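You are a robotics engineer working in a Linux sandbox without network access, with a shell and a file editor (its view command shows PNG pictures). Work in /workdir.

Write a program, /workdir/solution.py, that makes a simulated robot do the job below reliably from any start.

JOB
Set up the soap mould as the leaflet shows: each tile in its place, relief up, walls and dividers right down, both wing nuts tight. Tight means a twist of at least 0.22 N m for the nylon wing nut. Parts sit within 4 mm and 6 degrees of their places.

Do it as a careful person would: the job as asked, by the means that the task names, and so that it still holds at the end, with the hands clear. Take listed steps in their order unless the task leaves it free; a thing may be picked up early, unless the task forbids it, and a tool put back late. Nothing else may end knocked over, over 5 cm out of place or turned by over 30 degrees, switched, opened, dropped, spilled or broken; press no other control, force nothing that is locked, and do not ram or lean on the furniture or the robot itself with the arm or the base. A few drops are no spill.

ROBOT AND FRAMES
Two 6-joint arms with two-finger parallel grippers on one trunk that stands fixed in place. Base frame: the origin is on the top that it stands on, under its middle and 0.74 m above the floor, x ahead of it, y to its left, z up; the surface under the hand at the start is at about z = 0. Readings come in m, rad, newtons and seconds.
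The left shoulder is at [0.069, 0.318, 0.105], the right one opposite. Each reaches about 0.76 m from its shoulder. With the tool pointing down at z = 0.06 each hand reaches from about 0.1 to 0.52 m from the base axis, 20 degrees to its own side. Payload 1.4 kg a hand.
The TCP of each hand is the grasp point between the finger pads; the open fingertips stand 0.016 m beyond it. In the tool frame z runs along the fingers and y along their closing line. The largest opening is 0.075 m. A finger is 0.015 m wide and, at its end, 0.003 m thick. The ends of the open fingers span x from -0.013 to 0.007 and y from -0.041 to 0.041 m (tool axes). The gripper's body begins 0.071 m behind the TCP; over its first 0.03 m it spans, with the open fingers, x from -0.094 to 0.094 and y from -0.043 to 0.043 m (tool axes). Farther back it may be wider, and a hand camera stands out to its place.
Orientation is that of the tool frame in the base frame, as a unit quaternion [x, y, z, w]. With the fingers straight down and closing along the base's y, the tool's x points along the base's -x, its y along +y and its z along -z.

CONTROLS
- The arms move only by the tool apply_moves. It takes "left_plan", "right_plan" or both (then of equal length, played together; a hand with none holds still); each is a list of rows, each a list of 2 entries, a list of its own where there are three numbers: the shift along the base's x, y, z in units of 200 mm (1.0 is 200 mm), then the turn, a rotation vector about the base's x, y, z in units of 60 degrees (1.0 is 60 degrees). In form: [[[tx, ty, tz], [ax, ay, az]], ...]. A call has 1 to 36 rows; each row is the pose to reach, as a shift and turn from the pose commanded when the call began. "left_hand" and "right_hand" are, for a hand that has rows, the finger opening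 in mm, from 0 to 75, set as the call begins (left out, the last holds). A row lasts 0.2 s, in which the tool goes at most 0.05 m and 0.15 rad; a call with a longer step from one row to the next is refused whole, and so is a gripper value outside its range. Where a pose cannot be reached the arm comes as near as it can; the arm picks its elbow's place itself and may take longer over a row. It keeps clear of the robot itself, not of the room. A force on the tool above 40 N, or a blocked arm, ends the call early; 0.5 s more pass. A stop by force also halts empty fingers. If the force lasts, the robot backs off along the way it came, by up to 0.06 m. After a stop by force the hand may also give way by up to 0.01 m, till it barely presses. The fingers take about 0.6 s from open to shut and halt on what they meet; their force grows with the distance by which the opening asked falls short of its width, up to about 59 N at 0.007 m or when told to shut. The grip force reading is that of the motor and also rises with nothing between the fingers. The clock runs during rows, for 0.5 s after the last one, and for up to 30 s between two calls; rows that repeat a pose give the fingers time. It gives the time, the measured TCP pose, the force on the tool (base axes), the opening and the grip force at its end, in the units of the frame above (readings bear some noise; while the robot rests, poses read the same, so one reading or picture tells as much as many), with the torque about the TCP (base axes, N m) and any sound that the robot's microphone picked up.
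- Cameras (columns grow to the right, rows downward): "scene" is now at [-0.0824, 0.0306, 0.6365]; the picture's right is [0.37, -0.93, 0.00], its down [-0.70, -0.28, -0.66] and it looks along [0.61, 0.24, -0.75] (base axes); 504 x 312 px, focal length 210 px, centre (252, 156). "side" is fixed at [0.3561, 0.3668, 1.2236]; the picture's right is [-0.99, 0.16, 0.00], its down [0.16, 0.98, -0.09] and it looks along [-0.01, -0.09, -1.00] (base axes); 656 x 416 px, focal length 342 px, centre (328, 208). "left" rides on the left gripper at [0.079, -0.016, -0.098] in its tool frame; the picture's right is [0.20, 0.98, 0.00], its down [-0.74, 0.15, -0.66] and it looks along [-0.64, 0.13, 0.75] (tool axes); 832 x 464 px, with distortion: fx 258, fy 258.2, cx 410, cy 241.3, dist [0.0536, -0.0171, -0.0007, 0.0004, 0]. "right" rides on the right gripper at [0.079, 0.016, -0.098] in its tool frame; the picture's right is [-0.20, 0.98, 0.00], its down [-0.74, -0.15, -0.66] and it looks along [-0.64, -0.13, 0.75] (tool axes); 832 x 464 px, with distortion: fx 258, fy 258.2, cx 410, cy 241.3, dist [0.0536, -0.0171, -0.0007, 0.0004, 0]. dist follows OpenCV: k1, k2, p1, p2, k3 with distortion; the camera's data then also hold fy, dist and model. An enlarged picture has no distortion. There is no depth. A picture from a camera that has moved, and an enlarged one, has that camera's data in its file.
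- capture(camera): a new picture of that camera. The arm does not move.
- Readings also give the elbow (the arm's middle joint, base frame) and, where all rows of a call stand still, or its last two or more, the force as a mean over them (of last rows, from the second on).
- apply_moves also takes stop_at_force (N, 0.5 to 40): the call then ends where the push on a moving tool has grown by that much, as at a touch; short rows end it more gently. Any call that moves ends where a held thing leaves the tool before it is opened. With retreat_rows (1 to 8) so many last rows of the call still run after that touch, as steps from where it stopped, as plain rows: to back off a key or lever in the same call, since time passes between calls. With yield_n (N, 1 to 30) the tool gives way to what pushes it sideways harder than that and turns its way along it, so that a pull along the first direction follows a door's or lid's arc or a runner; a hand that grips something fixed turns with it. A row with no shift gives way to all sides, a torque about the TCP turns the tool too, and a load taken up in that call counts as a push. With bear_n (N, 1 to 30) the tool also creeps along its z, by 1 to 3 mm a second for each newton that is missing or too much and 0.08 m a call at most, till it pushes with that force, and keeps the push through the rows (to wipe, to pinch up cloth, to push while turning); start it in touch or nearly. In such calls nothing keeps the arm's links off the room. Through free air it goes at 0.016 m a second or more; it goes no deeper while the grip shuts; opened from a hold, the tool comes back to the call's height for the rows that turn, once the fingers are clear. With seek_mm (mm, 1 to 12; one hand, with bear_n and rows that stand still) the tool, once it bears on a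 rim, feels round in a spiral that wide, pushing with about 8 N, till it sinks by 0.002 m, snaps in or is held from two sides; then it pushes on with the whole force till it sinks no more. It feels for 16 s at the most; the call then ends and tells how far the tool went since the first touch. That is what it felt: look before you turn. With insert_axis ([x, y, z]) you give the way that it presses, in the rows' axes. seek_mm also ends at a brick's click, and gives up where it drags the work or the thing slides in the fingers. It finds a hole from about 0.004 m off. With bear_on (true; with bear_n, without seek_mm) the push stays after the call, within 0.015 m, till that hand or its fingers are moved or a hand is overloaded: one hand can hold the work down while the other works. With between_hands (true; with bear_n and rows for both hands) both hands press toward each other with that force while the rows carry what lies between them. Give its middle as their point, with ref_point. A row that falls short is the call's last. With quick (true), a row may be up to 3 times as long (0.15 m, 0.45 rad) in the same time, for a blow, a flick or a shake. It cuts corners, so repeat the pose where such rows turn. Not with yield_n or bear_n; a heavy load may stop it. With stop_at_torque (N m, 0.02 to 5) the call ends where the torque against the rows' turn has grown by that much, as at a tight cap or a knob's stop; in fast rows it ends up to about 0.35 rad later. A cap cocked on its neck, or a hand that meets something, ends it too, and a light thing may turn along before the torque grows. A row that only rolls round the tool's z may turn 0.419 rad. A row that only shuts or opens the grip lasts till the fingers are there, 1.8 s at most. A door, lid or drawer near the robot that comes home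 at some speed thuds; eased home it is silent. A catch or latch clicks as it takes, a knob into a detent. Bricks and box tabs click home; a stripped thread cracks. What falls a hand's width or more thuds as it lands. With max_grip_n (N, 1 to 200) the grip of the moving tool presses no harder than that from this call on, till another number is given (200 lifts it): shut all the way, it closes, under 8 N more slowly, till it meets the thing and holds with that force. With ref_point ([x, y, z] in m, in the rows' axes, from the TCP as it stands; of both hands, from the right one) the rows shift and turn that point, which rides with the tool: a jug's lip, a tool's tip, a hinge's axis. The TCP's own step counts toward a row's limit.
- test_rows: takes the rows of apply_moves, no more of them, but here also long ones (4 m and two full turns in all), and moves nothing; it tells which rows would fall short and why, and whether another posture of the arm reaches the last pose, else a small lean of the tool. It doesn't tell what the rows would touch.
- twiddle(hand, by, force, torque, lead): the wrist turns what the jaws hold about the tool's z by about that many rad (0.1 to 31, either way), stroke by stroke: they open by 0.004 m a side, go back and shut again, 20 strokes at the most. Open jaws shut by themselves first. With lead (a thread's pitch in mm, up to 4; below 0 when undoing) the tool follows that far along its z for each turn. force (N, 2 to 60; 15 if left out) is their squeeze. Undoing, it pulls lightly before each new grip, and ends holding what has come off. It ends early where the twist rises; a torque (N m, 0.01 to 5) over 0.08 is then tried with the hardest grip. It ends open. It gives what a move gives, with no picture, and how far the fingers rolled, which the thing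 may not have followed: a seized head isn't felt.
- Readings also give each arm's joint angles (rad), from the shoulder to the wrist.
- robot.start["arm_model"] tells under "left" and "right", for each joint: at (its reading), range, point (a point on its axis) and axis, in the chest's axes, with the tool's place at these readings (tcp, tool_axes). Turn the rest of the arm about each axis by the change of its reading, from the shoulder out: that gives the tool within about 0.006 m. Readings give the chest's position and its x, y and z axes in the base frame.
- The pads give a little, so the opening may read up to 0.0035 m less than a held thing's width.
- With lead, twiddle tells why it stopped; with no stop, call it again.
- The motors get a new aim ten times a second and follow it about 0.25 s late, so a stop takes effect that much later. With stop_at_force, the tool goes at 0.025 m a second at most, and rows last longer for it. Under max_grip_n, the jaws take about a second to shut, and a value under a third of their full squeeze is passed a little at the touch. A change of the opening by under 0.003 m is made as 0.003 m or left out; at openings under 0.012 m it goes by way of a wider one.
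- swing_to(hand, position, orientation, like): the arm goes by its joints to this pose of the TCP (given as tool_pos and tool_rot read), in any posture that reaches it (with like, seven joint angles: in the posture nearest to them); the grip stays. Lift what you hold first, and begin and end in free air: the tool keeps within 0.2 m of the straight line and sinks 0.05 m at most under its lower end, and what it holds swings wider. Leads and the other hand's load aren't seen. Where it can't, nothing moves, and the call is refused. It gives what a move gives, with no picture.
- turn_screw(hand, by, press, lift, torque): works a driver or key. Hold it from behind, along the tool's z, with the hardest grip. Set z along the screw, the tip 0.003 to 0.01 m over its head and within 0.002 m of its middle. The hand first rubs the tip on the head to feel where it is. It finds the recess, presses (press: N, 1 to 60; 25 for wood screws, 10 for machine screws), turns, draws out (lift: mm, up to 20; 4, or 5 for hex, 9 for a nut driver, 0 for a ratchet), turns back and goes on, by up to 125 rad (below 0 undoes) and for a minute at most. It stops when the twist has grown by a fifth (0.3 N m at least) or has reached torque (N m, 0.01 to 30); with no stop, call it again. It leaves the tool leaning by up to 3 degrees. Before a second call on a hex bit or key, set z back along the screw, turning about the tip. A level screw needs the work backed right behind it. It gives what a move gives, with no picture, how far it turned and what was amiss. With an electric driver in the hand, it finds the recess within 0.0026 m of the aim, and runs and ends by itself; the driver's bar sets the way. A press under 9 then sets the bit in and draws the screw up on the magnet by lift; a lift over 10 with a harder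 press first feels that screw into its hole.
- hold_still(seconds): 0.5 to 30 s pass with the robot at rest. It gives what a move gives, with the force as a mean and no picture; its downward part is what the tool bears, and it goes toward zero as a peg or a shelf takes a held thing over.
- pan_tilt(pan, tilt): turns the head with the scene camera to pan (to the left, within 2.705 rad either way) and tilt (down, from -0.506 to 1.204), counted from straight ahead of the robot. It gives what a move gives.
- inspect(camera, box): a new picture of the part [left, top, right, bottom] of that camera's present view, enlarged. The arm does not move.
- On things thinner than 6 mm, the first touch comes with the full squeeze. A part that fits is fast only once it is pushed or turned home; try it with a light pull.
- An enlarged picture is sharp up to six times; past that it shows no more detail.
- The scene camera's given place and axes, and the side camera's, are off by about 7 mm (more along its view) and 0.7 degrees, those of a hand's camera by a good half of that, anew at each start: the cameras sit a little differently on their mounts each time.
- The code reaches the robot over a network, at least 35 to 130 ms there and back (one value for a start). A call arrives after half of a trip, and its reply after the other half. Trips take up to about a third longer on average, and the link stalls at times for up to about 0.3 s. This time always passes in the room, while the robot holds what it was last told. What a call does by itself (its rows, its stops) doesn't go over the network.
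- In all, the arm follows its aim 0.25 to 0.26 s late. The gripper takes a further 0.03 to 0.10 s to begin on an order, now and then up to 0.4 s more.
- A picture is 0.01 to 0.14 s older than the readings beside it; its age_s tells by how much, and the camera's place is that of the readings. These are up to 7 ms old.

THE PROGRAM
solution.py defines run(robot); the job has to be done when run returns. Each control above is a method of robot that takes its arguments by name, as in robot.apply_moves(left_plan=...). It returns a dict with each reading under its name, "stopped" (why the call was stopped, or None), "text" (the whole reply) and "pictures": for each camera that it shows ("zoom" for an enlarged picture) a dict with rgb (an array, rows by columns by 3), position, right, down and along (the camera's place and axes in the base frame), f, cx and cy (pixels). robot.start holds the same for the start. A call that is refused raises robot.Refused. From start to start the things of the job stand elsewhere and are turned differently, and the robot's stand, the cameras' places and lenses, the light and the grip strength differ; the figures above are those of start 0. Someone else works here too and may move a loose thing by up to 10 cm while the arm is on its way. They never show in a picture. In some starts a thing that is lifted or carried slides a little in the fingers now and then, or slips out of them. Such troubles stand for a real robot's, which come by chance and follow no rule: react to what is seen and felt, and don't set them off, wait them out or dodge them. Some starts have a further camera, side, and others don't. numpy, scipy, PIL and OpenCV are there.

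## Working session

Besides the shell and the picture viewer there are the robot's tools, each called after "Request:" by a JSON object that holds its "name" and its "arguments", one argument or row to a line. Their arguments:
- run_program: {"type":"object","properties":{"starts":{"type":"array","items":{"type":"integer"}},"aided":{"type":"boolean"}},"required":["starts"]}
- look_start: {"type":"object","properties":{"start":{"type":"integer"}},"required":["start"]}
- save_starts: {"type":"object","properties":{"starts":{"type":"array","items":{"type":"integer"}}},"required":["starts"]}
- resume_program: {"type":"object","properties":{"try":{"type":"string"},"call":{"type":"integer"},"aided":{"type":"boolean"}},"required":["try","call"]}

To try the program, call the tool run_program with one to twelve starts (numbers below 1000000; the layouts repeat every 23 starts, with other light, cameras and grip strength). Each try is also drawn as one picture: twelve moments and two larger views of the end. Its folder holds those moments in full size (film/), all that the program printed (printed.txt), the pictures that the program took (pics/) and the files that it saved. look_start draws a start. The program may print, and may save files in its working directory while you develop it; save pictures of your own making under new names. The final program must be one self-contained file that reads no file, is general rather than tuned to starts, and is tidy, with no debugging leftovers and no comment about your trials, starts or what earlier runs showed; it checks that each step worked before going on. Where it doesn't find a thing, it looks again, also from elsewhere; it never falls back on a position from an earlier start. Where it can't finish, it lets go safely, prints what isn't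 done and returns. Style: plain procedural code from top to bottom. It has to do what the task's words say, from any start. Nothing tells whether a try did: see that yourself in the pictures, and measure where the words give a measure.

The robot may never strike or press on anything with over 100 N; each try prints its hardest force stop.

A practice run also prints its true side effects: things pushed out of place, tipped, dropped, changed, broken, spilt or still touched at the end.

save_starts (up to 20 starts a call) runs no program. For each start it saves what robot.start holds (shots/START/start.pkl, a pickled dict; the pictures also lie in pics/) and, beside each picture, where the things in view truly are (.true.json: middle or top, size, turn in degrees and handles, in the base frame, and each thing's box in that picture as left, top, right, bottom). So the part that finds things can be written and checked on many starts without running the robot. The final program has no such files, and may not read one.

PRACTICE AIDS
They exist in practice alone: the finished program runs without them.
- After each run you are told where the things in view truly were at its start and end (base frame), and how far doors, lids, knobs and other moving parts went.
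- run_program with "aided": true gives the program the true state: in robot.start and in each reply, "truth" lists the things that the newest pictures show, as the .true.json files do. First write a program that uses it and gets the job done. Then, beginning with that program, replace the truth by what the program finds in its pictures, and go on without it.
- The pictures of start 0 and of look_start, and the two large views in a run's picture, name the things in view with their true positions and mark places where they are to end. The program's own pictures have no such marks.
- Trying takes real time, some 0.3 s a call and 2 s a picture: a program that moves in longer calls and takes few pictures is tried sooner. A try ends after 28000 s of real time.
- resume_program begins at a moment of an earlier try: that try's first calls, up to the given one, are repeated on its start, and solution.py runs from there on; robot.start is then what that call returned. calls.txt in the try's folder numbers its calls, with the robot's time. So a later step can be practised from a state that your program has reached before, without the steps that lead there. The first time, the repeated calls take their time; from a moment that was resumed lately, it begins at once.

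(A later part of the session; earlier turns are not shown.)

```bash
cd /workdir; cat src/9z_job.py src/6_looking.py
```

```text
# ---------------------------------------------------------------- the job

def begin(robot):
    """All that the program knows, as one dict; at first only what the start's readings tell."""
    start = robot.start
    job = {"robot": robot, "now": dict(start), "first pan": start["head pan, tilt"][0],
           "lens": dict(start["pictures"], head=start["pictures"]["scene"]), "head": camera_pose(start["pictures"]["scene"]),
           "bench colour": {}, "walls": [], "clutter": np.ones(np.ceil(np.diff(BENCH, axis=0)[0] / CELL).astype(int), np.float32),
           "adrift": set(ARMS), "out": set(ARMS), "calibrated": False,
           "kind": {"base": "base", "rack": "rack"}, "poses": {}, "last seen": {}, "held": None, "placed": {}, "tight": set(),
           "doubted": set(), "failed": {}, "setbacks": 0}
    job["command"] = {arm: joints(job, arm) for arm in ARMS}
    job["nominal mount"] = dict({arm: inv(read_pose(job, arm)) @ camera_pose(job["lens"][arm]) for arm in ARMS}, head=np.eye(4))
    for kind, _ in sum(STEPS, []):
        job["kind"][f"{kind} {sum(other == kind for other in job['kind'].values()) + 1}"] = kind
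    return job


def parts(job):
    return [name for name, kind in job["kind"].items() if kind in ENTRY]


def prepare(job):
    """Finds the parts and what stands around them, and calibrates the robot on them."""
    job.update(stand=dict.fromkeys(ARMS + ["head"], np.eye(4)), mount=dict(job["nominal mount"]), poses={},
               calibration=dict.fromkeys(ARMS, np.zeros(6)), joint_error=dict.fromkeys(ARMS, np.zeros(6)))
    views = [wide_view(job, vantage) for vantage in VANTAGES]
    for names, least_area in ((["base"], 0.05), (parts(job), 0.0064)):
        merits = survey(job, names, views)
        if "base" not in job["poses"]:
            raise Setback("the mould's base is not to be seen")
        merits.update(find_rack(job, views))
        align_head(job, views)
        map_clutter(job, views, least_area)
    calibrate(job, views)
    job["doubted"] = {name for name in merits if merits[name] < LIKELY}


def find_rack(job, views):
    """Fits the rack and its dividers as one, taking what looked like the long divider for either row. Gives their merits."""
    names = ["rack"] + [name for name in parts(job) if job["kind"][name] in DIVIDERS]
    slots = [np.eye(4)] + [shift(x, y, RACK_TOP) for kind in DIVIDERS for x, y in RACK_SLOTS[kind]]
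    row, tries = job["poses"].get(names[1]), [(0.5, None)]
    for turn, y in [] if row is None else [(turn, y) for turn in (0, np.pi) for y in (-0.024, 0.024)]:
        rack = pose(rz(heading(row) + turn), apply(row, (0, y, 0)) * [1, 1, 0])
        trial = dict(job, poses=dict(job["poses"], **{name: rack @ slot for name, slot in zip(names, slots)}))
        tries.append((find_group(trial, views, names, (0, 5)), trial["poses"]))
    poses = best_of(tries)[1]
    job["poses"].update(poses or {})
    return dict.fromkeys(names if poses else [], SURE)


def empty(job, seats):
    return [(kind, seat) for kind, seat in seats if not any(seat is taken for taken in job["placed"].values())]


def open_seats(job):
    """The seats that are still empty in the first step that is not done."""
    return next((empty(job, step) for step in STEPS if empty(job, step)), [])


def loose_nuts(job):
    return [name for name in job["placed"] if job["kind"][name] == "nut" and name not in job["tight"]]


def next_move(job):
    """Brings one part to its seat, or a stage nearer to it. A part that lies astray on the mould goes first."""
    if loose_nuts(job) and not job["held"]:
        return screw_down(job, loose_nuts(job)[0])
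    seats, loose = open_seats(job), [name for name in parts(job) if name in job["poses"] and name not in job["placed"]]
    in_hand = [job["held"]["name"]] if job["held"] else []
    astray = [name for name in loose if on_mould(job, name) and name not in in_hand]
    due = [name for name in loose if job["kind"][name] in dict(seats)]
    plan = plan_move(job, in_hand or astray or due, [] if len(in_hand + astray) > 1 else seats)
    if plan is None:
        raise Setback("no way is found to take the next part")
    try:
        if job["held"] or pick(job, plan):
            (put_in if "seat" in plan else hand_over if "next grasp" in plan else put_down)(job, plan)
    except Setback:
        job["failed"].setdefault(job["kind"][plan["name"]], []).append(plan["grasp"])
        raise


def get_clear(job, arm):
    """Lifts what the hand holds over the mould, or else lets go of whatever is between its fingers and draws back."""
    held = job["held"]
    if holds(job, arm):
        lowest = outline(job, held["name"])[:, 2].min()
        if lowest < 0.1 and glide(job, arm, [shift(0, 0, 0.105 - lowest) @ tool(job, arm)], step=0.008):
            let_go(job)
    elif held or tool(job, arm)[2, 3] < 0.125:
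        glide(job, arm, [tool(job, arm)] * 2, jaws=opening(job, arm) + 0.012 * (job["now"][arm + "_finger_force"] > 3))
        glide(job, arm, [aim(job, arm) @ shift(0, 0, -0.05 if held else -0.03)], step=0.008)


def camera_beliefs(views):
    return [prior(view["body"], None, view["pose"], 0.8, 0.1) for view in views]


def find_group(job, views, names, spreads=(0, 5, 25, 60)):
    """Finds some things again that move as one. Gives how well they show, or 0 if they are not found."""
    scene, before, best = bench_scene(job), poses_with(job, views), (0.4, None)
    for mm in spreads:
        if best[0] < 0.7:
            poses = search(views, scene, before, names, set(names), (mm, mm, 0), (0, 0, mm / 4)) if mm else before
            priors = camera_beliefs(views) + [belief(job, name, poses) for name in names]
            result = fit(views, scene, poses, priors, set(names), (6, 4, 3), 3.0)
            if total_share(result, names) > best[0] + 0.03:
                best = total_share(result, names), result
    if best[1] is None:
        return 0
    adopt(job, best[1], names)
    return best[0]


def out_of_place(job, views, names):
    """Those of the named parts that do not show where they should in the views."""
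    poses = poses_with(job, views)
    priors = camera_beliefs(views) + [prior(name, None, poses[name], 0.7, 0.3) for name in job["poses"]]
    result = fit(views, bench_scene(job), poses, priors, set(job["poses"]), (4, 3), 3.0)
    return [name for name in names if result["count"][name] > 40 and shows(job, result, name) < 0.5]


def take_stock(job):
    """Gets the hands out of the way, and finds anew the mould and each part that is not where it was."""
    for arm in sorted(job["out"], key=lambda arm: holds(job, arm)):
        get_clear(job, arm)
    views = [wide_view(job, vantage) for vantage in VANTAGES[:2]]
    job["last seen"].update(job["poses"])
    for name in job["doubted"]:
        job["poses"].pop(name, None)
        job["placed"].pop(name, None)
    if not find_group(job, views, mould(job)):
        raise Setback("the mould is not to be seen")
    loose = [name for name in parts(job) if name not in job["placed"] and not (job["held"] and job["held"]["name"] == name)]
    if "rack" in job["poses"] and out_of_place(job, views, ["rack"]):
        find_group(job, views, ["rack"])
    lost = [name for name in loose if name not in job["poses"]] + out_of_place(job, views, [name for name in loose if name in job["poses"]])
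    merits = survey(job, lost, views)
    spotted = {name: job["poses"].pop(name) for name in lost if name in job["poses"]}
    for name in sorted(lost, key=merits.get, reverse=True):
        guesses = [poses[name] for poses in (spotted, job["last seen"]) if name in poses]
        if job["kind"][name] == "nut" and placed_of(job, "cleat"):
            guesses += [on_stud(job, seat, 0.004, yaw) for _, seat in empty(job, STEPS[-1]) for yaw in np.arange(4) * np.pi / 4]
        track_down(job, name, views, guesses)
    exposed = [name for name in job["placed"] if job["kind"][name] in TILES + ("wall",) and not placed_of(job, "long divider")]
    for name in out_of_place(job, views, exposed) if exposed else []:
        seat = job["placed"].pop(name)
        if not track_down(job, name, views, [job["last seen"][name]]) or sits_in(job, name, seat, 0.0015):
            job["placed"][name], job["poses"][name] = seat, job["last seen"][name]
    for name in [name for name in lost if name in job["poses"]]:
        for kind, seat in empty(job, sum(STEPS, [])):
            if kind == job["kind"][name] and sits_in(job, name, seat):
                job["placed"][name] = seat
    job["doubted"].clear()


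def work(job):
    """Goes through the leaflet's steps, and takes stock after each setback. Ends when all is done or nothing comes of many tries."""
    tries, done, unsure = 0, 0, False
    while (open_seats(job) or loose_nuts(job) or unsure) and tries < 14:
        try:
            if not job["calibrated"]:
                prepare(job)
            elif unsure or job["doubted"]:
                take_stock(job)
            unsure = False
            if open_seats(job) or loose_nuts(job):
                next_move(job)
        except (Setback, job["robot"].Refused) as setback:
            print("Setback:", setback)
            job["setbacks"], unsure = job["setbacks"] + 1, True
            if job["held"]:
                job["held"]["setbacks"] += 1
        progress = len(job["placed"]) + len(job["tight"])
        tries, done = (0, progress) if progress > done else (tries + 1, done)


def finish(job):
    """Lays down what is still held, takes the hands clear, and tells what is not done."""
    try:
        if job["held"]:
            plan = plan_aside(job, job["held"]["name"], job["held"])
            if plan:
                put_down(job, plan)
        for arm in sorted(job["out"]):
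            get_clear(job, arm)
            rest(job, arm)
    except (Setback, job["robot"].Refused) as setback:
        print("Setback:", setback)
    undone = [f"{name} is not in place" for name in parts(job) if name not in job["placed"]] + [f"{name} is not tight" for name in loose_nuts(job)]
    print("Not done: " + "; ".join(undone) if undone else "The mould is set up.")


def run(robot):
    job = begin(robot)
    work(job)
    finish(job)

# ---------------------------------------------------------------- looking

def turn_head(job, pan, tilt):
    pan, tilt = float(pan), float(min(tilt, 1.2))
    if np.abs(np.subtract(job["now"]["head pan, tilt"], (pan, tilt))).max() > 0.02:
        note(job, job["robot"].pan_tilt(pan=pan, tilt=tilt))


def head_camera(job):
    """Roughly where the head's camera is, reckoned from where it was at the start."""
    (pan, tilt), pivot = job["now"]["head pan, tilt"], np.array([-0.16, 0, 0])
    position = pivot + rz(pan - job["first pan"]) @ (job["lens"]["head"]["position"] - pivot)
    return pose(rz(pan - np.pi / 2) @ rx(-np.pi / 2 - tilt), position)


def enlarged(job, camera, box):
    return job["robot"].inspect(camera="scene" if camera == "head" else camera, box=[int(b) for b in box])["pictures"]["zoom"]


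def view_of(job, camera, picture):
    view = make_view(picture, camera, job["mount"][camera])
    view.update(source=camera, reading=view["reported"] if camera == "head" else joints(job, camera))
    if camera == "head":
        job["head"] = job["stand"]["head"] @ view["reported"]
    return view


def pixels(job, camera, points):
    """Where points show in a camera's whole picture, as shares of its width and height."""
    lens = job["lens"][camera]
    seen = apply(inv(head_camera(job) if camera == "head" else tool(job, camera) @ job["mount"][camera]), points)
    return ([lens["cx"], lens["cy"]] + lens["f"] * seen[:, :2] / np.maximum(seen[:, 2:], 0.01)) / lens["rgb"].shape[1::-1]


def face(job, points):
    if (np.abs(pixels(job, "head", points) - 0.5) > 0.45).any():
        x, y, z = points.mean(0)
        turn_head(job, np.arctan2(y, x + 0.16), np.arctan2(0.63 - z, np.hypot(x + 0.16, y) - 0.08))


def look(job, camera, points):
    """A picture from the head or a hand, enlarged so that the points fill it."""
    uv, size = np.clip(pixels(job, camera, points), 0, 1), job["lens"][camera]["rgb"].shape[1::-1]
    half = np.clip(np.ptp(uv, axis=0).max() * 1.08 + 0.03, 1 / 6, 1) / 2
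    centre = np.clip((uv.min(0) + uv.max(0)) / 2, half, 1 - half)
    return view_of(job, camera, enlarged(job, camera, np.r_[(centre - half) * size, (centre + half) * size]))


def outline(job, name, T=None, margin=0.0):
    box = SHAPES[job["kind"][name]]["box"] + np.outer([-1, 1], [margin, margin, margin])
    return apply(job["poses"][name] if T is None else T, corners_of(box))


def link_masks(job, arm):
    frames = job["stand"][arm] @ [pose(p=arm_foot(arm) - [0, 0, 0.15]), *links(arm, joints(job, arm) + job["joint_error"][arm])]
    return [("bench", mask, T) for mask, T in zip([LINK_MASK] * 3 + [WRIST_MASK], frames)]


def bench_scene(job):
    return [(name, SHAPES[job["kind"][name]], np.eye(4)) for name in job["poses"]]


def scene_now(job):
    """All that may show in a picture, as (body, shape, pose on the body), and the bodies' poses."""
    poses = dict(job["poses"], bench=np.eye(4), head=job["head"], **{arm: tool(job, arm) for arm in ARMS})
    if job["held"]:
        poses[job["held"]["name"]] = poses[job["held"]["arm"]] @ job["held"]["in_hand"]
    scene = bench_scene(job)
    for arm in ARMS:
        scene += [(arm, FINGER_MASKS[k], shift(0, k * opening(job, arm) / 2, 0)) for k in (-1, 1)]
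        scene += [(arm, HAND_MASK, np.eye(4))] + link_masks(job, arm)
    return scene, poses


def kept(job, view):
    """Makes a view independent of the robot's later moves: it gets a body of its own, and the arms as they stood."""
    scene, poses = scene_now(job)
    old, new = view["body"], f"{view['body']} at {job['now']['time']} {view['centre']}"
    robot = [(new, solid, local) if name == old else ("bench", solid, poses[name] @ local) for name, solid, local in scene[len(bench_scene(job)):]]
    return dict(view, body=new, pose=poses[old], **{"only here": robot})


def poses_with(job, views):
    return dict(job["poses"], bench=np.eye(4), **{view["body"]: view["pose"] for view in views})


def belief(job, name, poses):
    """What is known of a body's pose before a picture is fitted."""
    T, held = poses[name], job["held"]
    if name in ARMS or name == "head":
        return prior(name, None, T, *((1.5, 0.3) if name in ARMS else (0.8, 0.1)))
    if held and held["name"] == name:
        slide, in_hand = 0.3 if held["checked"] else 3, inv(poses[held["arm"]]) @ T
        if job["kind"][name] == "nut":
            return prior(name, held["arm"], in_hand, (0.3, slide, slide), (5, 1.5, 12), in_hand @ shift(0, 0, 0.015))
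        return prior(name, held["arm"], in_hand, (slide, 0.3, slide), (0.4, 4, 0.4), shift(-0.004, 0, 0.002))
    if name in job["placed"] and job["kind"][name] == "nut":
        on_base = inv(poses["base"]) @ T
        return prior(name, "base", pose(rz(heading(on_base)), np.r_[job["placed"][name][:2, 3], on_base[2, 3]]), (0.3, 0.3, 3), (2, 2, 10))
< truncated lines 301-314 >
...lse 1), 1)


def mould(job):
    return ["base"] + list(job["placed"])


def adopt(job, result, names, arm=None):
    """Takes fitted poses over, and with them where the arm's hand truly is."""
    job["poses"].update({name: result["poses"][name] for name in names})
    if arm:
        job["joint_error"][arm] = job["joint_error"][arm] + joints_for(job, arm, result["poses"][arm])[0] - joints(job, arm)
    if job["held"] and job["held"]["name"] in names:
        job["held"]["in_hand"] = inv(result["poses"][job["held"]["arm"]]) @ result["poses"][job["held"]["name"]]


def probe(view, scene, poses, name, spots):
    """The colours at rows of spots (mm) on a part, for the rows that are wholly in view."""
    camera = poses[view["body"]] @ view["mount"]
    points = apply(inv(camera) @ poses[name], spots.reshape(-1, 3) / 1000)
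    uv = project(view, points)
    placed = [(body, solid, poses[body] @ local) for body, solid, local in scene + view.get("only here", [])]
    depth = cast(camera[:3, 3], rays_of(view, camera, uv), placed)[0]
    shown = ((depth > points[:, 2] - 0.001) & (uv > 0).all(1) & (uv < view["size"]).all(1)).reshape(spots.shape[:2]).all(1)
    return opponent(sample(view["rgb"], uv)).reshape(spots.shape)[shown]


def flanked(spots, beside):
    """Each spot (mm) in a row with a point to either side of it."""
    return np.array(spots)[:, None] + np.array([[0], [-1], [1]]) * np.array(beside)[..., None, :]


# Spots in a part's grooves, slots or recess, which look different from what lies beside them.
GROOVE_PROBES = [(y, z) for y in (-5.5, -3.8) for z in (0, 50)] * 2 + [(-7, z) for z in (12, 20, 30, 38)]
QUADRANTS = np.array([(i, k, 0) for i in (-1, 1) for k in (-1, 1)])
MARKS = {"wall": flanked([(x, y, z) for x in (-GROOVE_X, GROOVE_X) for y, z in GROOVE_PROBES], [8, 0, 0]),
         "block": flanked([(y - 8, 0, z) for y, z in GROOVE_PROBES], [0, 8, 0]),
         "long divider": flanked([(x, y, z) for x in (-GROOVE_X, GROOVE_X) for y in (-2, 2) for z in (30, 35, 40, 45)], [8, 0, 0]),
         "short divider": flanked([(0, y, z) for y in (-2, 2) for z in (5, 10, 15, 20)], [8, 0, 0]),
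         **dict.fromkeys(TILES, flanked(QUADRANTS * [20.3, 8.3, 0], QUADRANTS * [5.5, -5.5, 0]))}


def marks_seen(view, scene, poses, name, kind):
    """How plainly a part's marks show where its pose puts them."""
    colour = probe(view, scene, poses, name, MARKS[kind])
    return (np.minimum(norm(colour[:, :1] - colour[:, 1:]).min(1), 0.4) - 0.12).sum()


def right_way_round(views, scene, poses, name, kind):
    """The part's pose, flipped if its marks are on the other side. A divider that stands is taken to be upright."""
    options = [poses[name], poses[name] @ flipped(kind)]
    if kind not in MARKS:
        return options[0]
    seen = [sum(marks_seen(view, scene, dict(poses, **{name: T}), name, kind) for view in views) for T in options]
    return options[np.argmax([marks + 0.8 * (kind in DIVIDERS and T[2, 2] > 0.9) for marks, T in zip(seen, options)])]


# ---------------------------------------------------------------- finding things on the bench

# How each material differs from the bench in the picture (see opponent): lit from above, and in the shade.
TINTS = {"table": [(0, 0, 0), (-0.45, 0, 0.02)], "red": [(-0.15, 0.52, -0.07), (-0.8, 0.68, 0.19)],
         "pine": [(0.23, 0.04, 0.19), (-0.45, 0.21, 0.33)], "white": [(0.56, -0.43, -0.42), (0, -0.3, -0.31)],
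         "pink": [(0.35, 0.87, -1.0), (-0.39, 1.0, -0.85)], "yellow": [(0.19, 0.03, 1.64), (-0.57, 0.19, 1.85)],
         "green": [(-0.02, -2.0, 0.53), (-0.74, -1.6, 0.68)], "black": [(-0.9, -0.38, -0.5), (-1.4, -0.25, -0.3)],
         "room": [(0.2, -1.9, -1.0), (-0.5, -1.5, -0.9)]}
VANTAGES = [(None, -0.4), (None, 0.55), ("left", 0.85), ("right", -0.75)]
RACK_TOP, RACK_SLOTS = 0.005, {"long divider": [(0, -0.024)], "short divider": [(-0.07, 0.024), (0.07, 0.024)]}
Q_ASIDE = np.array([0.75, 0.35, 1.0, 0.9, np.pi / 2, 0.0])


def camera_of(view):
    return view["pose"] @ view["mount"]


def silhouettes(job, view, scene, material=None):
    mask, poses = np.zeros(view["rgb"].shape[:2], np.uint8), poses_with(job, [view])
    for name, solid, local in scene:
        for box, m in zip(solid["boxes"], solid["material"]):
            points = apply(inv(camera_of(view)) @ poses[name] @ local, corners_of(box))
            if material in (None, m) and points[:, 2].max() > 0.05:
                points[:, 2] = np.maximum(points[:, 2], 0.03)
                cv2.fillConvexPoly(mask, cv2.convexHull(np.round(project(view, points)).astype(np.int32)), 1)
    return cv2.dilate(mask, np.ones((3, 3))) > 0


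def with_materials(job, view):
    """Adds to a view the material that each pixel shows, judged against the bench's colour and its brightness nearby."""
    if view["source"] not in job["bench colour"]:
        xs, ys = range(120, 520, 10), range(-400, 300 if view["source"] == "head" else 500, 10)
        uv = project(view, apply(inv(camera_of(view)), grid(xs, ys, [0], 0)[:, :3]))
        hidden = sample(silhouettes(job, view, bench_scene(job)).astype(np.float32), uv) > 0
        job["bench colour"][view["source"]] = np.median(sample(view["rgb"], uv[((uv > 0) & (uv < view["size"])).all(1) & ~hidden]), 0)
    colour = opponent(view["rgb"] * ALBEDO[0] / job["bench colour"][view["source"]]) - opponent(ALBEDO[0])
    tints, weights, light = np.float32(list(TINTS.values())), np.float32([0.25, 1, 1]), 0
    centres = tints.reshape(-1, 3) * weights
    for _ in range(2):
        colour[..., 0] -= light
        nearest = ((centres ** 2).sum(1) - 2 * (colour * weights) @ centres.T).argmin(2) // 2
        bench = np.float32(nearest == 0)
        light = cv2.blur(colour[..., 0] * bench, (101, 101)) / (cv2.blur(bench, (101, 101)) + 0.02)
    view.update(material=np.uint8([MATERIALS.index(m) for m in TINTS])[nearest], lit=colour[..., 0] > tints[..., 0].mean(1)[nearest])
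    return view


def wide_view(job, vantage):
    """The head's whole picture at twice its size, with one arm held aside or both at rest."""
    aside, pan = vantage
    for arm in ARMS:
        if arm != aside:
            rest(job, arm)
    if aside:
        travel(job, aside, Q_ASIDE)
    turn_head(job, pan, 0.85)
    h, w = np.array(job["lens"]["head"]["rgb"].shape[:2]) // 2
    quarters = [[enlarged(job, "head", (x, y, x + w, y + h)) for x in (0, w)] for y in (0, h)]
    rgb = np.vstack([np.hstack([quarter["rgb"] for quarter in row]) for row in quarters])
    return with_materials(job, kept(job, view_of(job, "head", dict(quarters[0][0], rgb=rgb))))


def template(kind, T):
    """Points on a part's upper side, points inside it and points just around it, as it lies at T."""
    solid = SHAPES[kind]
    low, high = apply(T, solid["points"]).min(0) - 0.008, apply(T, solid["points"]).max(0) + 0.008
    xy = np.stack(np.meshgrid(np.arange(low[0], high[0], 0.0013), np.arange(low[1], high[1], 0.0013), indexing="ij"), -1)
    depth, material, _ = cast(np.array([0, 0, 8.0]), np.c_[xy.reshape(-1, 2) / 8, -np.ones(xy.size // 2)], [(kind, solid, T)])
    hit, own = (depth < 8).reshape(xy.shape[:2]).astype(np.uint8), (material == solid["material"][0]).reshape(xy.shape[:2])
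    top = np.c_[xy[own], 8 - depth[own.ravel()]]
    around = xy[cv2.dilate(hit, np.ones((11, 11))) > cv2.dilate(hit, np.ones((5, 5)))]
    top, around = (points[np.linspace(0, len(points) - 1, 47).astype(int)] for points in (top, around))
    inside = top[::2] * [1, 1, 0.6 if kind != "nut" else 1]
    return top, inside, np.c_[around, np.full(len(around), np.median(top[:, 2]))]


def candidates(job, view, kind, R):
    """Likely poses of a part that is turned by R, on the bench or in the rack, judged by the materials in a view."""
    rng = np.random.default_rng(0)
    scene, camera, m = bench_scene(job), camera_of(view), SHAPES[kind]["material"][0]
    robot = silhouettes(job, view, view["only here"])
    own = (view["material"] == m) & ~silhouettes(job, view, scene, m) & ~(robot & (MATERIALS[m] in ("white", "black")))
    lit = own & (view["lit"] | (kind == "nut"))
    doubt = 0.35 * (robot | silhouettes(job, view, scene))
    around = lit if kind != "nut" else (view["material"] != MATERIALS.index("table")) & (doubt == 0) | own
    maps = np.dstack([np.maximum(lit, doubt), np.maximum(own, doubt), around]).astype(np.float32)
    T = shift(0, 0, RACK_TOP * (kind in DIVIDERS and R[2, 2] == 1)) @ resting(kind, R)
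    groups = template(kind, T)
    points, group = np.vstack(groups), np.repeat([0, 1, 2], [len(g) for g in groups])
    weights = np.array([0.6, 0.4, -0.8])[group] / np.bincount(group)[group]
    rays = rays_of(view, camera, np.argwhere(lit)[:, ::-1])
    xy = camera[:2, 3] + rays[:, :2] * (np.median(groups[0][:, 2]) - camera[2, 3]) / np.minimum(rays[:, 2:], -0.01)
    xy = xy[(xy > BENCH[0]).all(1) & (xy < BENCH[1]).all(1) & (free_of_clutter(job["clutter"], xy) > 0)]
    if not len(xy):
        return []
    radius = norm(points[:, :2]).max()
    xy = rng.permutation(xy[np.unique(np.round(xy / (0.012 if kind == "base" else 0.005)), axis=0, return_index=True)[1]])[:1500]
    yaws = np.arange(0, 2 * np.pi if kind == "nut" else np.pi, min(0.012 / radius, 0.3))
    d = np.c_[np.repeat(xy, len(yaws), 0), np.tile(yaws, len(xy))]

    def scores(d, blur):
        c, s = np.cos(d[:, 2:]), np.sin(d[:, 2:])
        world = np.stack(np.broadcast_arrays(d[:, :1] + c * points[:, 0] - s * points[:, 1], d[:, 1:2] + s * points[:, 0] + c * points[:, 1], points[:, 2]), -1)
        uv = project(view, (world.astype(np.float32) - camera[:3, 3].astype(np.float32)) @ camera[:3, :3].astype(np.float32))
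        values = sample(cv2.GaussianBlur(maps, (0, 0), blur), uv)[:, np.arange(len(points)), group]
        return np.where(((uv > 0) & (uv < view["size"])).all(2), values, 0.3) @ weights

    def distinct(d, score, count):
        keep = []
        for k in np.argsort(-score)[:3000]:
            gaps = np.abs(d[keep] - d[k]) if keep else np.ones((1, 3))
            if (norm(gaps[:, :2]) + radius * np.abs(np.sin(gaps[:, 2] / (1 + (kind == "nut"))))).min() > 0.006 + 0.12 * radius:
                keep.append(k)
                if len(keep) == count:
                    break
        return d[keep], score[keep]

    d, score = distinct(d, np.concatenate([scores(part, 1.5) for part in np.array_split(d, len(d) // 15000 + 1)]), 30)
    for size in (0.005, 0.003, 0.002, 0.001):
        trials = d[:, None] + np.r_[np.zeros((1, 3)), rng.normal(size=(60, 3))] * [size, size, size / radius]
        score = scores(trials.reshape(-1, 3), 0.8).reshape(len(d), -1)
        d, score = trials[np.arange(len(d)), score.argmax(1)], score.max(1)
    return [(value, pose(rz(yaw), (x, y, 0)) @ T) for (x, y, yaw), value in zip(*distinct(d, score, 4))]


def rack_slots(job, kind):
    """The free places in the rack for a part."""
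    slots = [job["poses"]["rack"] @ shift(x, y, RACK_TOP) for x, y in RACK_SLOTS.get(kind, []) if "rack" in job["poses"]]
    return [T for T in slots if all(norm(T[:3, 3] - other[:3, 3]) > 0.02 for other in job["poses"].values())]


def spot(job, views, name, turns):
    """Looks for a part in views of the head. Gives how well the best pose fits (0 to 1) and that pose."""
    kind = job["kind"][name]
    found = [(score, T, view) for view in views for R in turns for score, T in candidates(job, view, kind, R)]
    found = [(0.85, T, view) for T in rack_slots(job, kind) for view in views] + sorted(found, key=lambda f: -f[0])[:5]
    best = 0, None
    for score, T, view in found:
        if score < max(0.25, 2 * best[0] - 0.95):
            continue
        scene, poses = bench_scene(job) + [(name, SHAPES[kind], np.eye(4))], dict(poses_with(job, [view]), **{name: T})
        poses = search([view], scene, poses, [name], {name}, (2.5, 2.5, 0), (0, 0, 0.15 / norm(np.ptp(SHAPES[kind]["box"], axis=0)) * 1.5))
        result = fit([view], scene, poses, [belief(job, name, poses)], {name}, (4, 3), 3.0)
        merit = (score + shows(job, result, name)) / 2
        if merit > best[0]:
            best = merit, right_way_round([view], scene, result["poses"], name, kind)
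    return best


def map_clutter(job, views, least_area):
    """Maps the signed distance to the bench's edges and to the tall things on it that hide at least so much of it."""
    xy = np.stack(np.meshgrid(*[np.arange(low, high, CELL) for low, high in BENCH.T], indexing="ij"), -1)
    foreign, bare = np.zeros((2,) + xy.shape[:2], bool)
    for view in views:
        known = silhouettes(job, view, bench_scene(job) + view["only here"])
        odd = np.isin(view["material"], [MATERIALS.index(m) for m in ("white", "black", "room")])
        uv = project(view, apply(inv(camera_of(view)), np.dstack([xy, np.zeros(xy.shape[:2])])))
        inside = ((uv > 0) & (uv < view["size"] - 1)).all(2) & (sample(known.astype(np.float32), uv) == 0)
        foreign |= inside & (sample(odd.astype(np.float32), uv) > 0.5)
        bare |= inside & (sample((view["material"] == 0).astype(np.float32), uv) > 0.5)
    foreign = (foreign & ~bare & ((xy[..., 0] > 0.48) | (np.abs(xy[..., 1]) > 0.42))).astype(np.uint8)
    _, labels, stats, _ = cv2.connectedComponentsWithStats(cv2.morphologyEx(foreign, cv2.MORPH_OPEN, np.ones((3, 3))))
    foreign = ((labels > 0) & (stats[labels, cv2.CC_STAT_AREA] > least_area / CELL ** 2)).astype(np.uint8)
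    labels = cv2.connectedComponents(1 - cv2.morphologyEx(foreign, cv2.MORPH_CLOSE, np.ones((9, 9))))[1]
    free = (labels == labels[40, 180]).astype(np.uint8)
    sides = xy[(free == 0) & (xy[..., 0] > 0.12) & (xy[..., 0] < 0.48), 1]
    right, left = sides[sides < -0.4].max(initial=BENCH[0, 1]), sides[sides > 0.4].min(initial=BENCH[1, 1])
    job["walls"] = [block_at(pose(), [[-1, low, 0], [1, high, 1]]) for low, high in ((-2, right), (left, 2))]
    job["clutter"] = CELL * (cv2.distanceTransform(free, cv2.DIST_L2, 5) - cv2.distanceTransform(1 - free, cv2.DIST_L2, 5)).clip(-250, 250)


SURE, LIKELY = 0.78, 0.65


def survey(job, names, views):
    """Finds the named parts anew. Adds to the views, from one side after another, till all of them show well."""
    merits = dict.fromkeys(names, 0)
    for name in names:
        job["poses"].pop(name, None)
    for count, usual, enough in ((2, True, SURE), (4, True, SURE), (4, False, LIKELY)):
        wanted = [name for name in names if merits[name] < enough]
        if wanted:
            views += [wide_view(job, vantage) for vantage in VANTAGES[len(views):count]]
        for name in wanted:
            turns, usual_turns = rest_turns(job["kind"][name]), 4 if job["kind"][name] == "nut" else 1
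            best = job["poses"].pop(name, None)
            merit, T = spot(job, views, name, turns[:usual_turns] if usual else turns[usual_turns:])
            if merit > max(merits[name], 0.5):
                merits[name], best = merit, T
            if best is not None:
                job["poses"][name] = best
    return merits
```

```bash
cd /workdir; cat src/1_geometry.py src/2_shapes.py
```

```text
"""Sets up the soap mould: tiles, side walls, end blocks, dividers, cleats and wing nuts, in the leaflet's order.

Parts are found by fitting their edges to the camera pictures. Part sizes are written in mm, all else is in m and rad.
"""
import cv2
import numpy as np
from scipy.optimize import least_squares
from scipy.spatial import ConvexHull
from scipy.spatial.transform import Rotation


# ---------------------------------------------------------------- poses

def rot(vector):
    return Rotation.from_rotvec(np.array(vector, float)).as_matrix()


def rotvec(R):
    return Rotation.from_matrix(np.array(R)).as_rotvec()


def about(axis, angle):
    angle, i, j = np.asarray(angle, float), (axis + 1) % 3, (axis + 2) % 3
    R = np.zeros(angle.shape + (3, 3))
    R[..., axis, axis] = 1
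    R[..., i, i] = R[..., j, j] = np.cos(angle)
    R[..., j, i], R[..., i, j] = np.sin(angle), -np.sin(angle)
    return R


def rx(angle):
    return about(0, angle)


def ry(angle):
    return about(1, angle)


def rz(angle):
    return about(2, angle)


def pose(R=np.eye(3), p=(0, 0, 0)):
    p = np.asarray(p, float)
    T = np.zeros(np.broadcast_shapes(R.shape[:-2], p.shape[:-1]) + (4, 4))
    T[..., :3, :3], T[..., :3, 3], T[..., 3, 3] = R, p, 1
    return T


def shift(x, y, z):
    return pose(p=(x, y, z))


def inv(T):
    return np.linalg.inv(T)


def apply(T, points):
    return np.asarray(points, float) @ T[:3, :3].T + T[:3, 3]


def nudged(T, d):
    return pose(rot(d[3:]) @ T[:3, :3], T[:3, 3] + d[:3])


def offset(A, B):
    """The shift and turn that take pose B to pose A."""
    return np.r_[A[:3, 3] - B[:3, 3], rotvec(A[:3, :3] @ B[:3, :3].T)]


def turned(T, R, centre):
    return pose(R, centre - R @ centre) @ T


def heading(T):
    return np.arctan2(T[1, 0], T[0, 0])


def norm(v):
    return np.linalg.norm(v, axis=-1)


def best_of(tries):
    """The first (merit, thing) pair of the highest merit."""
    return max(tries, key=lambda pair: pair[0])


# ---------------------------------------------------------------- the arms

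SIDE = {"left": 1.0, "right": -1.0}
ARMS = list(SIDE)
DOWN = np.diag([-1.0, 1.0, -1.0])
Q_LOW = np.array([-2.583, -1.536, 0.035, -1.536, 0.035, -2.059])
Q_HIGH = np.array([3.019, 2.059, 3.054, 1.536, 3.107, 2.059])
Q_REST = np.array([-0.2, -0.6, 1.4, 0.9, np.pi / 2, 0.0])
SHOULDER, UPPER, FORE, FORE_BEND, WRIST = 0.1048, 0.264, np.hypot(0.245, 0.06), np.arctan2(0.06, 0.245), 0.074
TCP_FROM_WRIST = np.array([0.044, 0.0, 0.1662])


def other_arm(arm):
    return ARMS[1 - ARMS.index(arm)]


def arm_foot(arm):
    return np.array([0.06, 0.3 * SIDE[arm], 0.0])


def forward(arm, q):
    """Tool poses for joint angles (the last axis of q)."""
    q, s = np.moveaxis(np.asarray(q, float), -1, 0), -SIDE[arm]
    a1, a2, a3 = q[1], q[1] + q[2] - FORE_BEND, q[1] + q[2] + q[3]
    r = 0.02 + UPPER * np.sin(a1) + FORE * np.sin(a2) + WRIST * np.sin(a3)
    z = SHOULDER + UPPER * np.cos(a1) + FORE * np.cos(a2) + WRIST * np.cos(a3)
    R = rz(s * q[0]) @ ry(a3 - np.pi) @ rx(-s * (q[4] - np.pi / 2)) @ rz(-s * q[5]) @ DOWN
    return pose(R, arm_foot(arm) + np.stack([r * np.cos(q[0]), s * r * np.sin(q[0]), z], -1) + R @ TCP_FROM_WRIST)


def links(arm, q):
    """The frames of the upper arm, the forearm and the wrist, each at the link's inner end with z along it."""
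    upper = pose(rz(-SIDE[arm] * q[..., 0]), arm_foot(arm)) @ pose(ry(q[..., 1]), (0.02, 0, SHOULDER))
    fore = upper @ pose(ry(q[..., 2] - FORE_BEND), (0, 0, UPPER))
    return upper, fore, fore @ pose(ry(q[..., 3] + FORE_BEND), (0, 0, FORE))


def inverse(arm, T):
    """Elbow-up joint angles for tool poses, and how far (rad) each stays inside the arm's reach."""
    s = -SIDE[arm]
    wrist = T[..., :3, 3] - T[..., :3, :3] @ TCP_FROM_WRIST - arm_foot(arm)
    yaw = np.arctan2(wrist[..., 1], wrist[..., 0])
    M = rz(-yaw) @ T[..., :3, :3] @ DOWN
    a3 = np.pi + np.arctan2(M[..., 0, 2], M[..., 2, 2])
    r = np.hypot(wrist[..., 0], wrist[..., 1]) - 0.02 - WRIST * np.sin(a3)
    z = wrist[..., 2] - SHOULDER - WRIST * np.cos(a3)
    cosine = (r * r + z * z - UPPER ** 2 - FORE ** 2) / (2 * UPPER * FORE)
    bend = np.arccos(np.clip(cosine, -1, 0.99))
    a1 = np.arctan2(r, z) - np.arctan2(FORE * np.sin(bend), UPPER + FORE * np.cos(bend))
    q = np.stack([s * yaw, a1, bend + FORE_BEND, a3 - a1 - bend - FORE_BEND,
                  np.pi / 2 + s * np.arcsin(np.clip(M[..., 1, 2], -1, 1)), -s * np.arctan2(M[..., 1, 0], M[..., 1, 1])], -1)
    return q, np.minimum((0.97 - cosine) * 1.5, (r - 0.06) * 5)


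def sag(q):
    """How far the joints give under the arm's own weight."""
    none = 0 * q[..., 0]
    return 0.008 * np.stack([none, np.sin(q[..., 1]), none, np.sin(q[..., 1:4].sum(-1)), np.cos(q[..., 4]), none], -1)


def joints_for(job, arm, T):
    """The joint readings that truly bring the tool to the poses T, and their least margin to a limit."""
    q, margin = inverse(arm, inv(job["stand"][arm]) @ T)
    q = q - sag(q) - job["joint_error"][arm]
    return q, np.minimum(margin, np.minimum(q - Q_LOW, Q_HIGH - q).min(-1))


def tool_for(job, arm, q):
    q = q + job["joint_error"][arm]
    return job["stand"][arm] @ forward(arm, q + sag(q))


# ---------------------------------------------------------------- shapes, made of convex solids

COLOURS = {"table": (150, 126, 95), "red": (150, 86, 66), "pine": (200, 163, 106), "white": (225, 228, 228),
           "pink": (228, 125, 175), "yellow": (235, 188, 45), "green": (62, 155, 80), "steel": (165, 168, 172),
           "hole": (42, 30, 22), "black": (68, 67, 69), "room": (150, 150, 150), "unknown": (128, 128, 128)}
MATERIALS = list(COLOURS)
ALBEDO = np.array(list(COLOURS.values()), float)


def cuboid(x0, x1, y0, y1, z0, z1):
    return [(x, y, z) for x in (x0, x1) for y in (y0, y1) for z in (z0, z1)]


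def bevelled(x0, x1, y0, y1, z0, z1):
    (x0, x1), (y0, y1) = sorted((x0, x1)), sorted((y0, y1))
    return cuboid(x0, x1, y0, y1, z0, z1 - 3) + cuboid(x0 + 1.5, x1 - 1.5, y0 + 1.5, y1 - 1.5, z1, z1)[::2]


def ring(x, z, radius, n=12):
    return [(x + radius * np.cos(a), radius * np.sin(a), z) for a in np.arange(n) * 2 * np.pi / n]


def bore(top, radius):
    return "hole", ring(0, top - 1, radius) + ring(0, top + 0.05, radius)


def shape(solids):
    """Packs (material, corners in mm) pairs into planes for ray casting, boxes and points along the edges."""
    planes, points, tangents = [], [], []
    for _, corners in solids:
        corners = np.array(corners, float) / 1000
        faces = ConvexHull(corners).equations
        faces = faces[np.unique(np.round(faces, 5) + 0.0, axis=0, return_index=True)[1]]
        on = (np.abs(corners @ faces[:, :3].T + faces[:, 3]) < 2e-6).astype(int)
        for i, j in zip(*np.nonzero(np.triu(on @ on.T >= 2, 1))):
            n = max(int(norm(corners[j] - corners[i]) / 0.001), 1)
            points.append(corners[i] + (np.arange(n)[:, None] + 0.5) / n * (corners[j] - corners[i]))
            tangents.append(np.tile((corners[j] - corners[i]) / n, (n, 1)))
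        planes.append(faces)
    boxes = np.array([[np.min(corners, 0), np.max(corners, 0)] for _, corners in solids]) / 1000
    return {"planes": planes, "material": [MATERIALS.index(m) for m, _ in solids], "points": np.vstack(points),
            "tangents": np.vstack(tangents), "boxes": boxes, "box": np.array([boxes[:, 0].min(0), boxes[:, 1].max(0)])}


FLOOR, CLEAT_TOP, STUD_TOP, STUD_X, GROOVE_X = 18, 82, 94, 122.8, 36.5


def base_solids():
    solids = [("red", cuboid(-152, 152, -78, 78, 6, FLOOR)), ("unknown", cuboid(-152, 152, -78, 78, 0, 6))]
    for k in (-1, 1):
        x = k * STUD_X
        solids += [("red", bevelled(-152, 152, k * 78, k * 66.3, FLOOR, FLOOR + 9)),
                   ("red", bevelled(k * 152, k * 140.6, -66.3, 66.3, FLOOR, FLOOR + 9)),
                   ("steel", ring(x, 79, 3) + ring(x, STUD_TOP - 1, 3) + ring(x, STUD_TOP, 2)),
                   ("unknown", ring(x, FLOOR, 3, 6) + ring(x, 79, 3, 6))]
        solids += [("pine", bevelled(x - 22, x + 22, k * 16.5, k * 36.5, FLOOR, FLOOR + 6)) for x in (-73, 0, 73)]
    return solids


def between_grooves(half_length, half_groove):
    a, b = GROOVE_X - half_groove, GROOVE_X + half_groove
    return [(-half_length, -b), (-a, a), (b, half_length)]


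def finger_solids(k):
    def section(z, back, thickness):
        return [(x, k * y, z) for x in (back, 7.5) for y in (0.3, thickness + 0.3)]
    return [section(16, -5, 2.8) + section(-12.7, -27.6, 7.8), section(-12.7, -27.6, 7.8) + section(-60, -48, 27.6)]


WING = [(6.5, 1.6), (13.2, 4.2), (19, 12.2), (19, 19.2), (14.3, 21), (6, 11.1)]
SHAPES = {
    "base": shape(base_solids()),
    "rack": shape([("pine", cuboid(x - 8, x + 8, a, b, 0, top)) for x in (-105, -35, 35, 105)
                   for a, b, top in ((-36, -26.6, 20.5), (-21.4, 21.4, 20.5), (26.6, 36, 20.5), (-36, 36, 5))]
                  + [("pine", cuboid(-105, 105, -10, 10, 0, 5))]),
    "leaf": shape([("green", cuboid(-33.5, 33.5, -23.5, 23.5, 0, 12.3))]),
    "sun": shape([("yellow", cuboid(-33.5, 33.5, -23.5, 23.5, 0, 12.3))]),
    "flower": shape([("pink", cuboid(-33.5, 33.5, -23.5, 23.5, 0, 12.3))]),
    "wall": shape([("pine", cuboid(-140, 140, -2, 7, 0, 50))]
                  + [("pine", cuboid(a, b, -7, -2, 0, 50)) for a, b in between_grooves(140, 2.9)]
                  + [("hole", cuboid(x - 2.9, x + 2.9, -6.7, -2, 0.5, 49.5)) for x in (-GROOVE_X, GROOVE_X)]),
    "block": shape([("pine", cuboid(-10, 15, -51, 51, 0, 50)), bore(50, 3.75), ("hole", cuboid(-14.7, -10, -2.9, 2.9, 0.5, 49.5))]
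                   + [("pine", cuboid(-15, -10, k * 2.9, k * 51, 0, 50)) for k in (-1, 1)]),
    "long divider": shape([("white", cuboid(-111.5, 111.5, -2, 2, 0, 25))]
                          + [("white", cuboid(a, b, -2, 2, 25, 50)) for a, b in between_grooves(111.5, 2.7)]),
    "short divider": shape([("white", cuboid(-55.5, 55.5, -2, 2, 25, 50))]
                           + [("white", cuboid(k * 2.7, k * 55.5, -2, 2, 0, 25)) for k in (-1, 1)]),
    "cleat": shape([("red", cuboid(-15, 15, -78, 78, 10, 24)), bore(24, 3.85)]
                   + [("red", cuboid(-15, 15, k * 68, k * 78, 0, 10)) for k in (-1, 1)]),
    "nut": shape([("black", ring(0, 0, 7.5, 16) + ring(0, 10.8, 7.5, 16)), bore(10.8, 3.5)]
                 + [("black", [(k * x, y, z) for x, z in WING for y in (-1.8, 1.8)]) for k in (-1, 1)]),
}
TILES, DIVIDERS = ("leaf", "sun", "flower"), ("long divider", "short divider")
FINGERS = {k: shape(list(zip(("black", "unknown"), finger_solids(k)))) for k in (-1, 1)}
FINGER_MASKS = {k: shape([("unknown", [(x + np.sign(x) * 1.2, y + k * (1 if abs(y) > 1 else -1), z + 1.2) for x, y, z in corners])
                          for corners in finger_solids(k)]) for k in (-1, 1)}
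HAND_MASK = shape([("unknown", cuboid(-82, 12, -68, 68, -110, -56)), ("unknown", cuboid(-88, 0, -45, 45, -270, -110)),
                   ("unknown", cuboid(60, 105, -38, 38, -125, -78)), ("unknown", cuboid(0, 65, -22, 22, -150, -105))])
LINK_MASK = shape([("unknown", cuboid(-58, 58, -48, 48, -45, 300))])
WRIST_MASK = shape([("unknown", cuboid(-92, 35, -36, 36, 35, 108))])


def place_on_base(x, y, z, yaw):
    return pose(rz(yaw), np.array([x, y, z]) / 1000)


# The leaflet's steps. Each lists (kind, pose on the base); the tile pattern looks the same from either long side.
# A nut is listed where it rests on its stud before the thread takes.
STEPS = [
    [(kind, place_on_base(k * x, k * 26.5, FLOOR, 0)) for k in (-1, 1) for x, kind in zip((-73, 0, 73), TILES)],
    [("wall", place_on_base(0, 59, FLOOR, 0)), ("wall", place_on_base(0, -59, FLOOR, np.pi))],
    [("block", place_on_base(STUD_X, 0, FLOOR, 0)), ("block", place_on_base(-STUD_X, 0, FLOOR, np.pi))],
    [("long divider", place_on_base(0, 0, FLOOR, 0))],
    [("short divider", place_on_base(k * GROOVE_X, 0, FLOOR, np.pi / 2)) for k in (-1, 1)],
    [("cleat", place_on_base(k * STUD_X, 0, CLEAT_TOP - 24, 0)) for k in (-1, 1)],
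    [("nut", place_on_base(k * STUD_X, 0, CLEAT_TOP + 6, 0)) for k in (-1, 1)],
]

# The heights over its seat at which a part meets an edge of the mould and may catch.
CATCHES = {**dict.fromkeys(TILES, (0.006,)), "wall": (0.013, 0.008), "block": (0.076, 0.05, 0.013), "long divider": (0.05, 0.013),
           "short divider": (0.05, 0.025, 0.013), "cleat": (0.026, 0.01), "nut": (0.006,)}
ENTRY = {kind: heights[0] for kind, heights in CATCHES.items()}


def middle(kind):
    return SHAPES[kind]["box"].mean(0)


def alike(kind):
    """The turns that leave a part looking the same."""
    half_turn = ry(np.pi) if kind == "wall" else rx(np.pi) if kind == "block" else rz(np.pi)
    return [np.eye(4), turned(np.eye(4), half_turn, middle(kind))]


def flipped(kind):
    """The half turn that leaves a part's outline as it is but brings its grooves, slots or relief to the other side."""
    return turned(np.eye(4), rz(np.pi) if kind in ("wall", "block") else rx(np.pi), middle(kind))


def resting(kind, R, x=0.0, y=0.0):
    """The pose of a part that is turned by R and lies on the bench with its middle over x, y."""
    centre = R @ middle(kind)
    return pose(R, [x - centre[0], y - centre[1], -(SHAPES[kind]["points"] @ R[2]).min()])


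def rest_turns(kind):
    """The ways in which a part can lie on the bench, the usual one first."""
    if kind == "nut":
        return [rx(np.pi / 2) @ rz(roll) for roll in (0.26, -0.26, 0)] + [np.eye(3)]
    over = {"wall": [rx(np.pi / 2), rx(-np.pi / 2)], "block": [ry(np.pi / 2), ry(-np.pi / 2)], "cleat": [ry(np.pi / 2), ry(np.pi)],
            "long divider": [rx(np.pi / 2)], "short divider": [rx(np.pi / 2)], "base": [], "rack": []}
    return [np.eye(3)] + over.get(kind, [rx(np.pi)])


def levelled(kind, T):
    """The nearest pose in which the part rests on the bench, and how far (m, at its ends) T is from that."""
    ups = np.array([(R @ turn[:3, :3])[2] for R in rest_turns(kind) for turn in alike(kind)])
    up = T[:3, :3] @ ups[np.argmax(ups @ T[2, :3])]
    flat = resting(kind, rot(np.cross(up, [0, 0, 1]) / np.sinc(np.arccos(min(up[2], 1)) / np.pi)) @ T[:3, :3], *apply(T, middle(kind))[:2])
    return flat, apart(kind, T, flat)


def lies_flat(kind, T):
    return kind == "nut" and abs(T[2, 2]) < 0.5 and T[2, 3] < 0.0125


def corners_of(box):
    return np.array(cuboid(*box.T.ravel()))


def apart(kind, A, B):
    """The farthest that a corner of a part lies from where it would be in another pose."""
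    corners = corners_of(SHAPES[kind]["box"])
    return norm(apply(A, corners) - apply(B, corners)).max()


def nearest_alike(kind, goal, T):
    return min((goal @ turn for turn in alike(kind)), key=lambda A: apart(kind, A, T))
```

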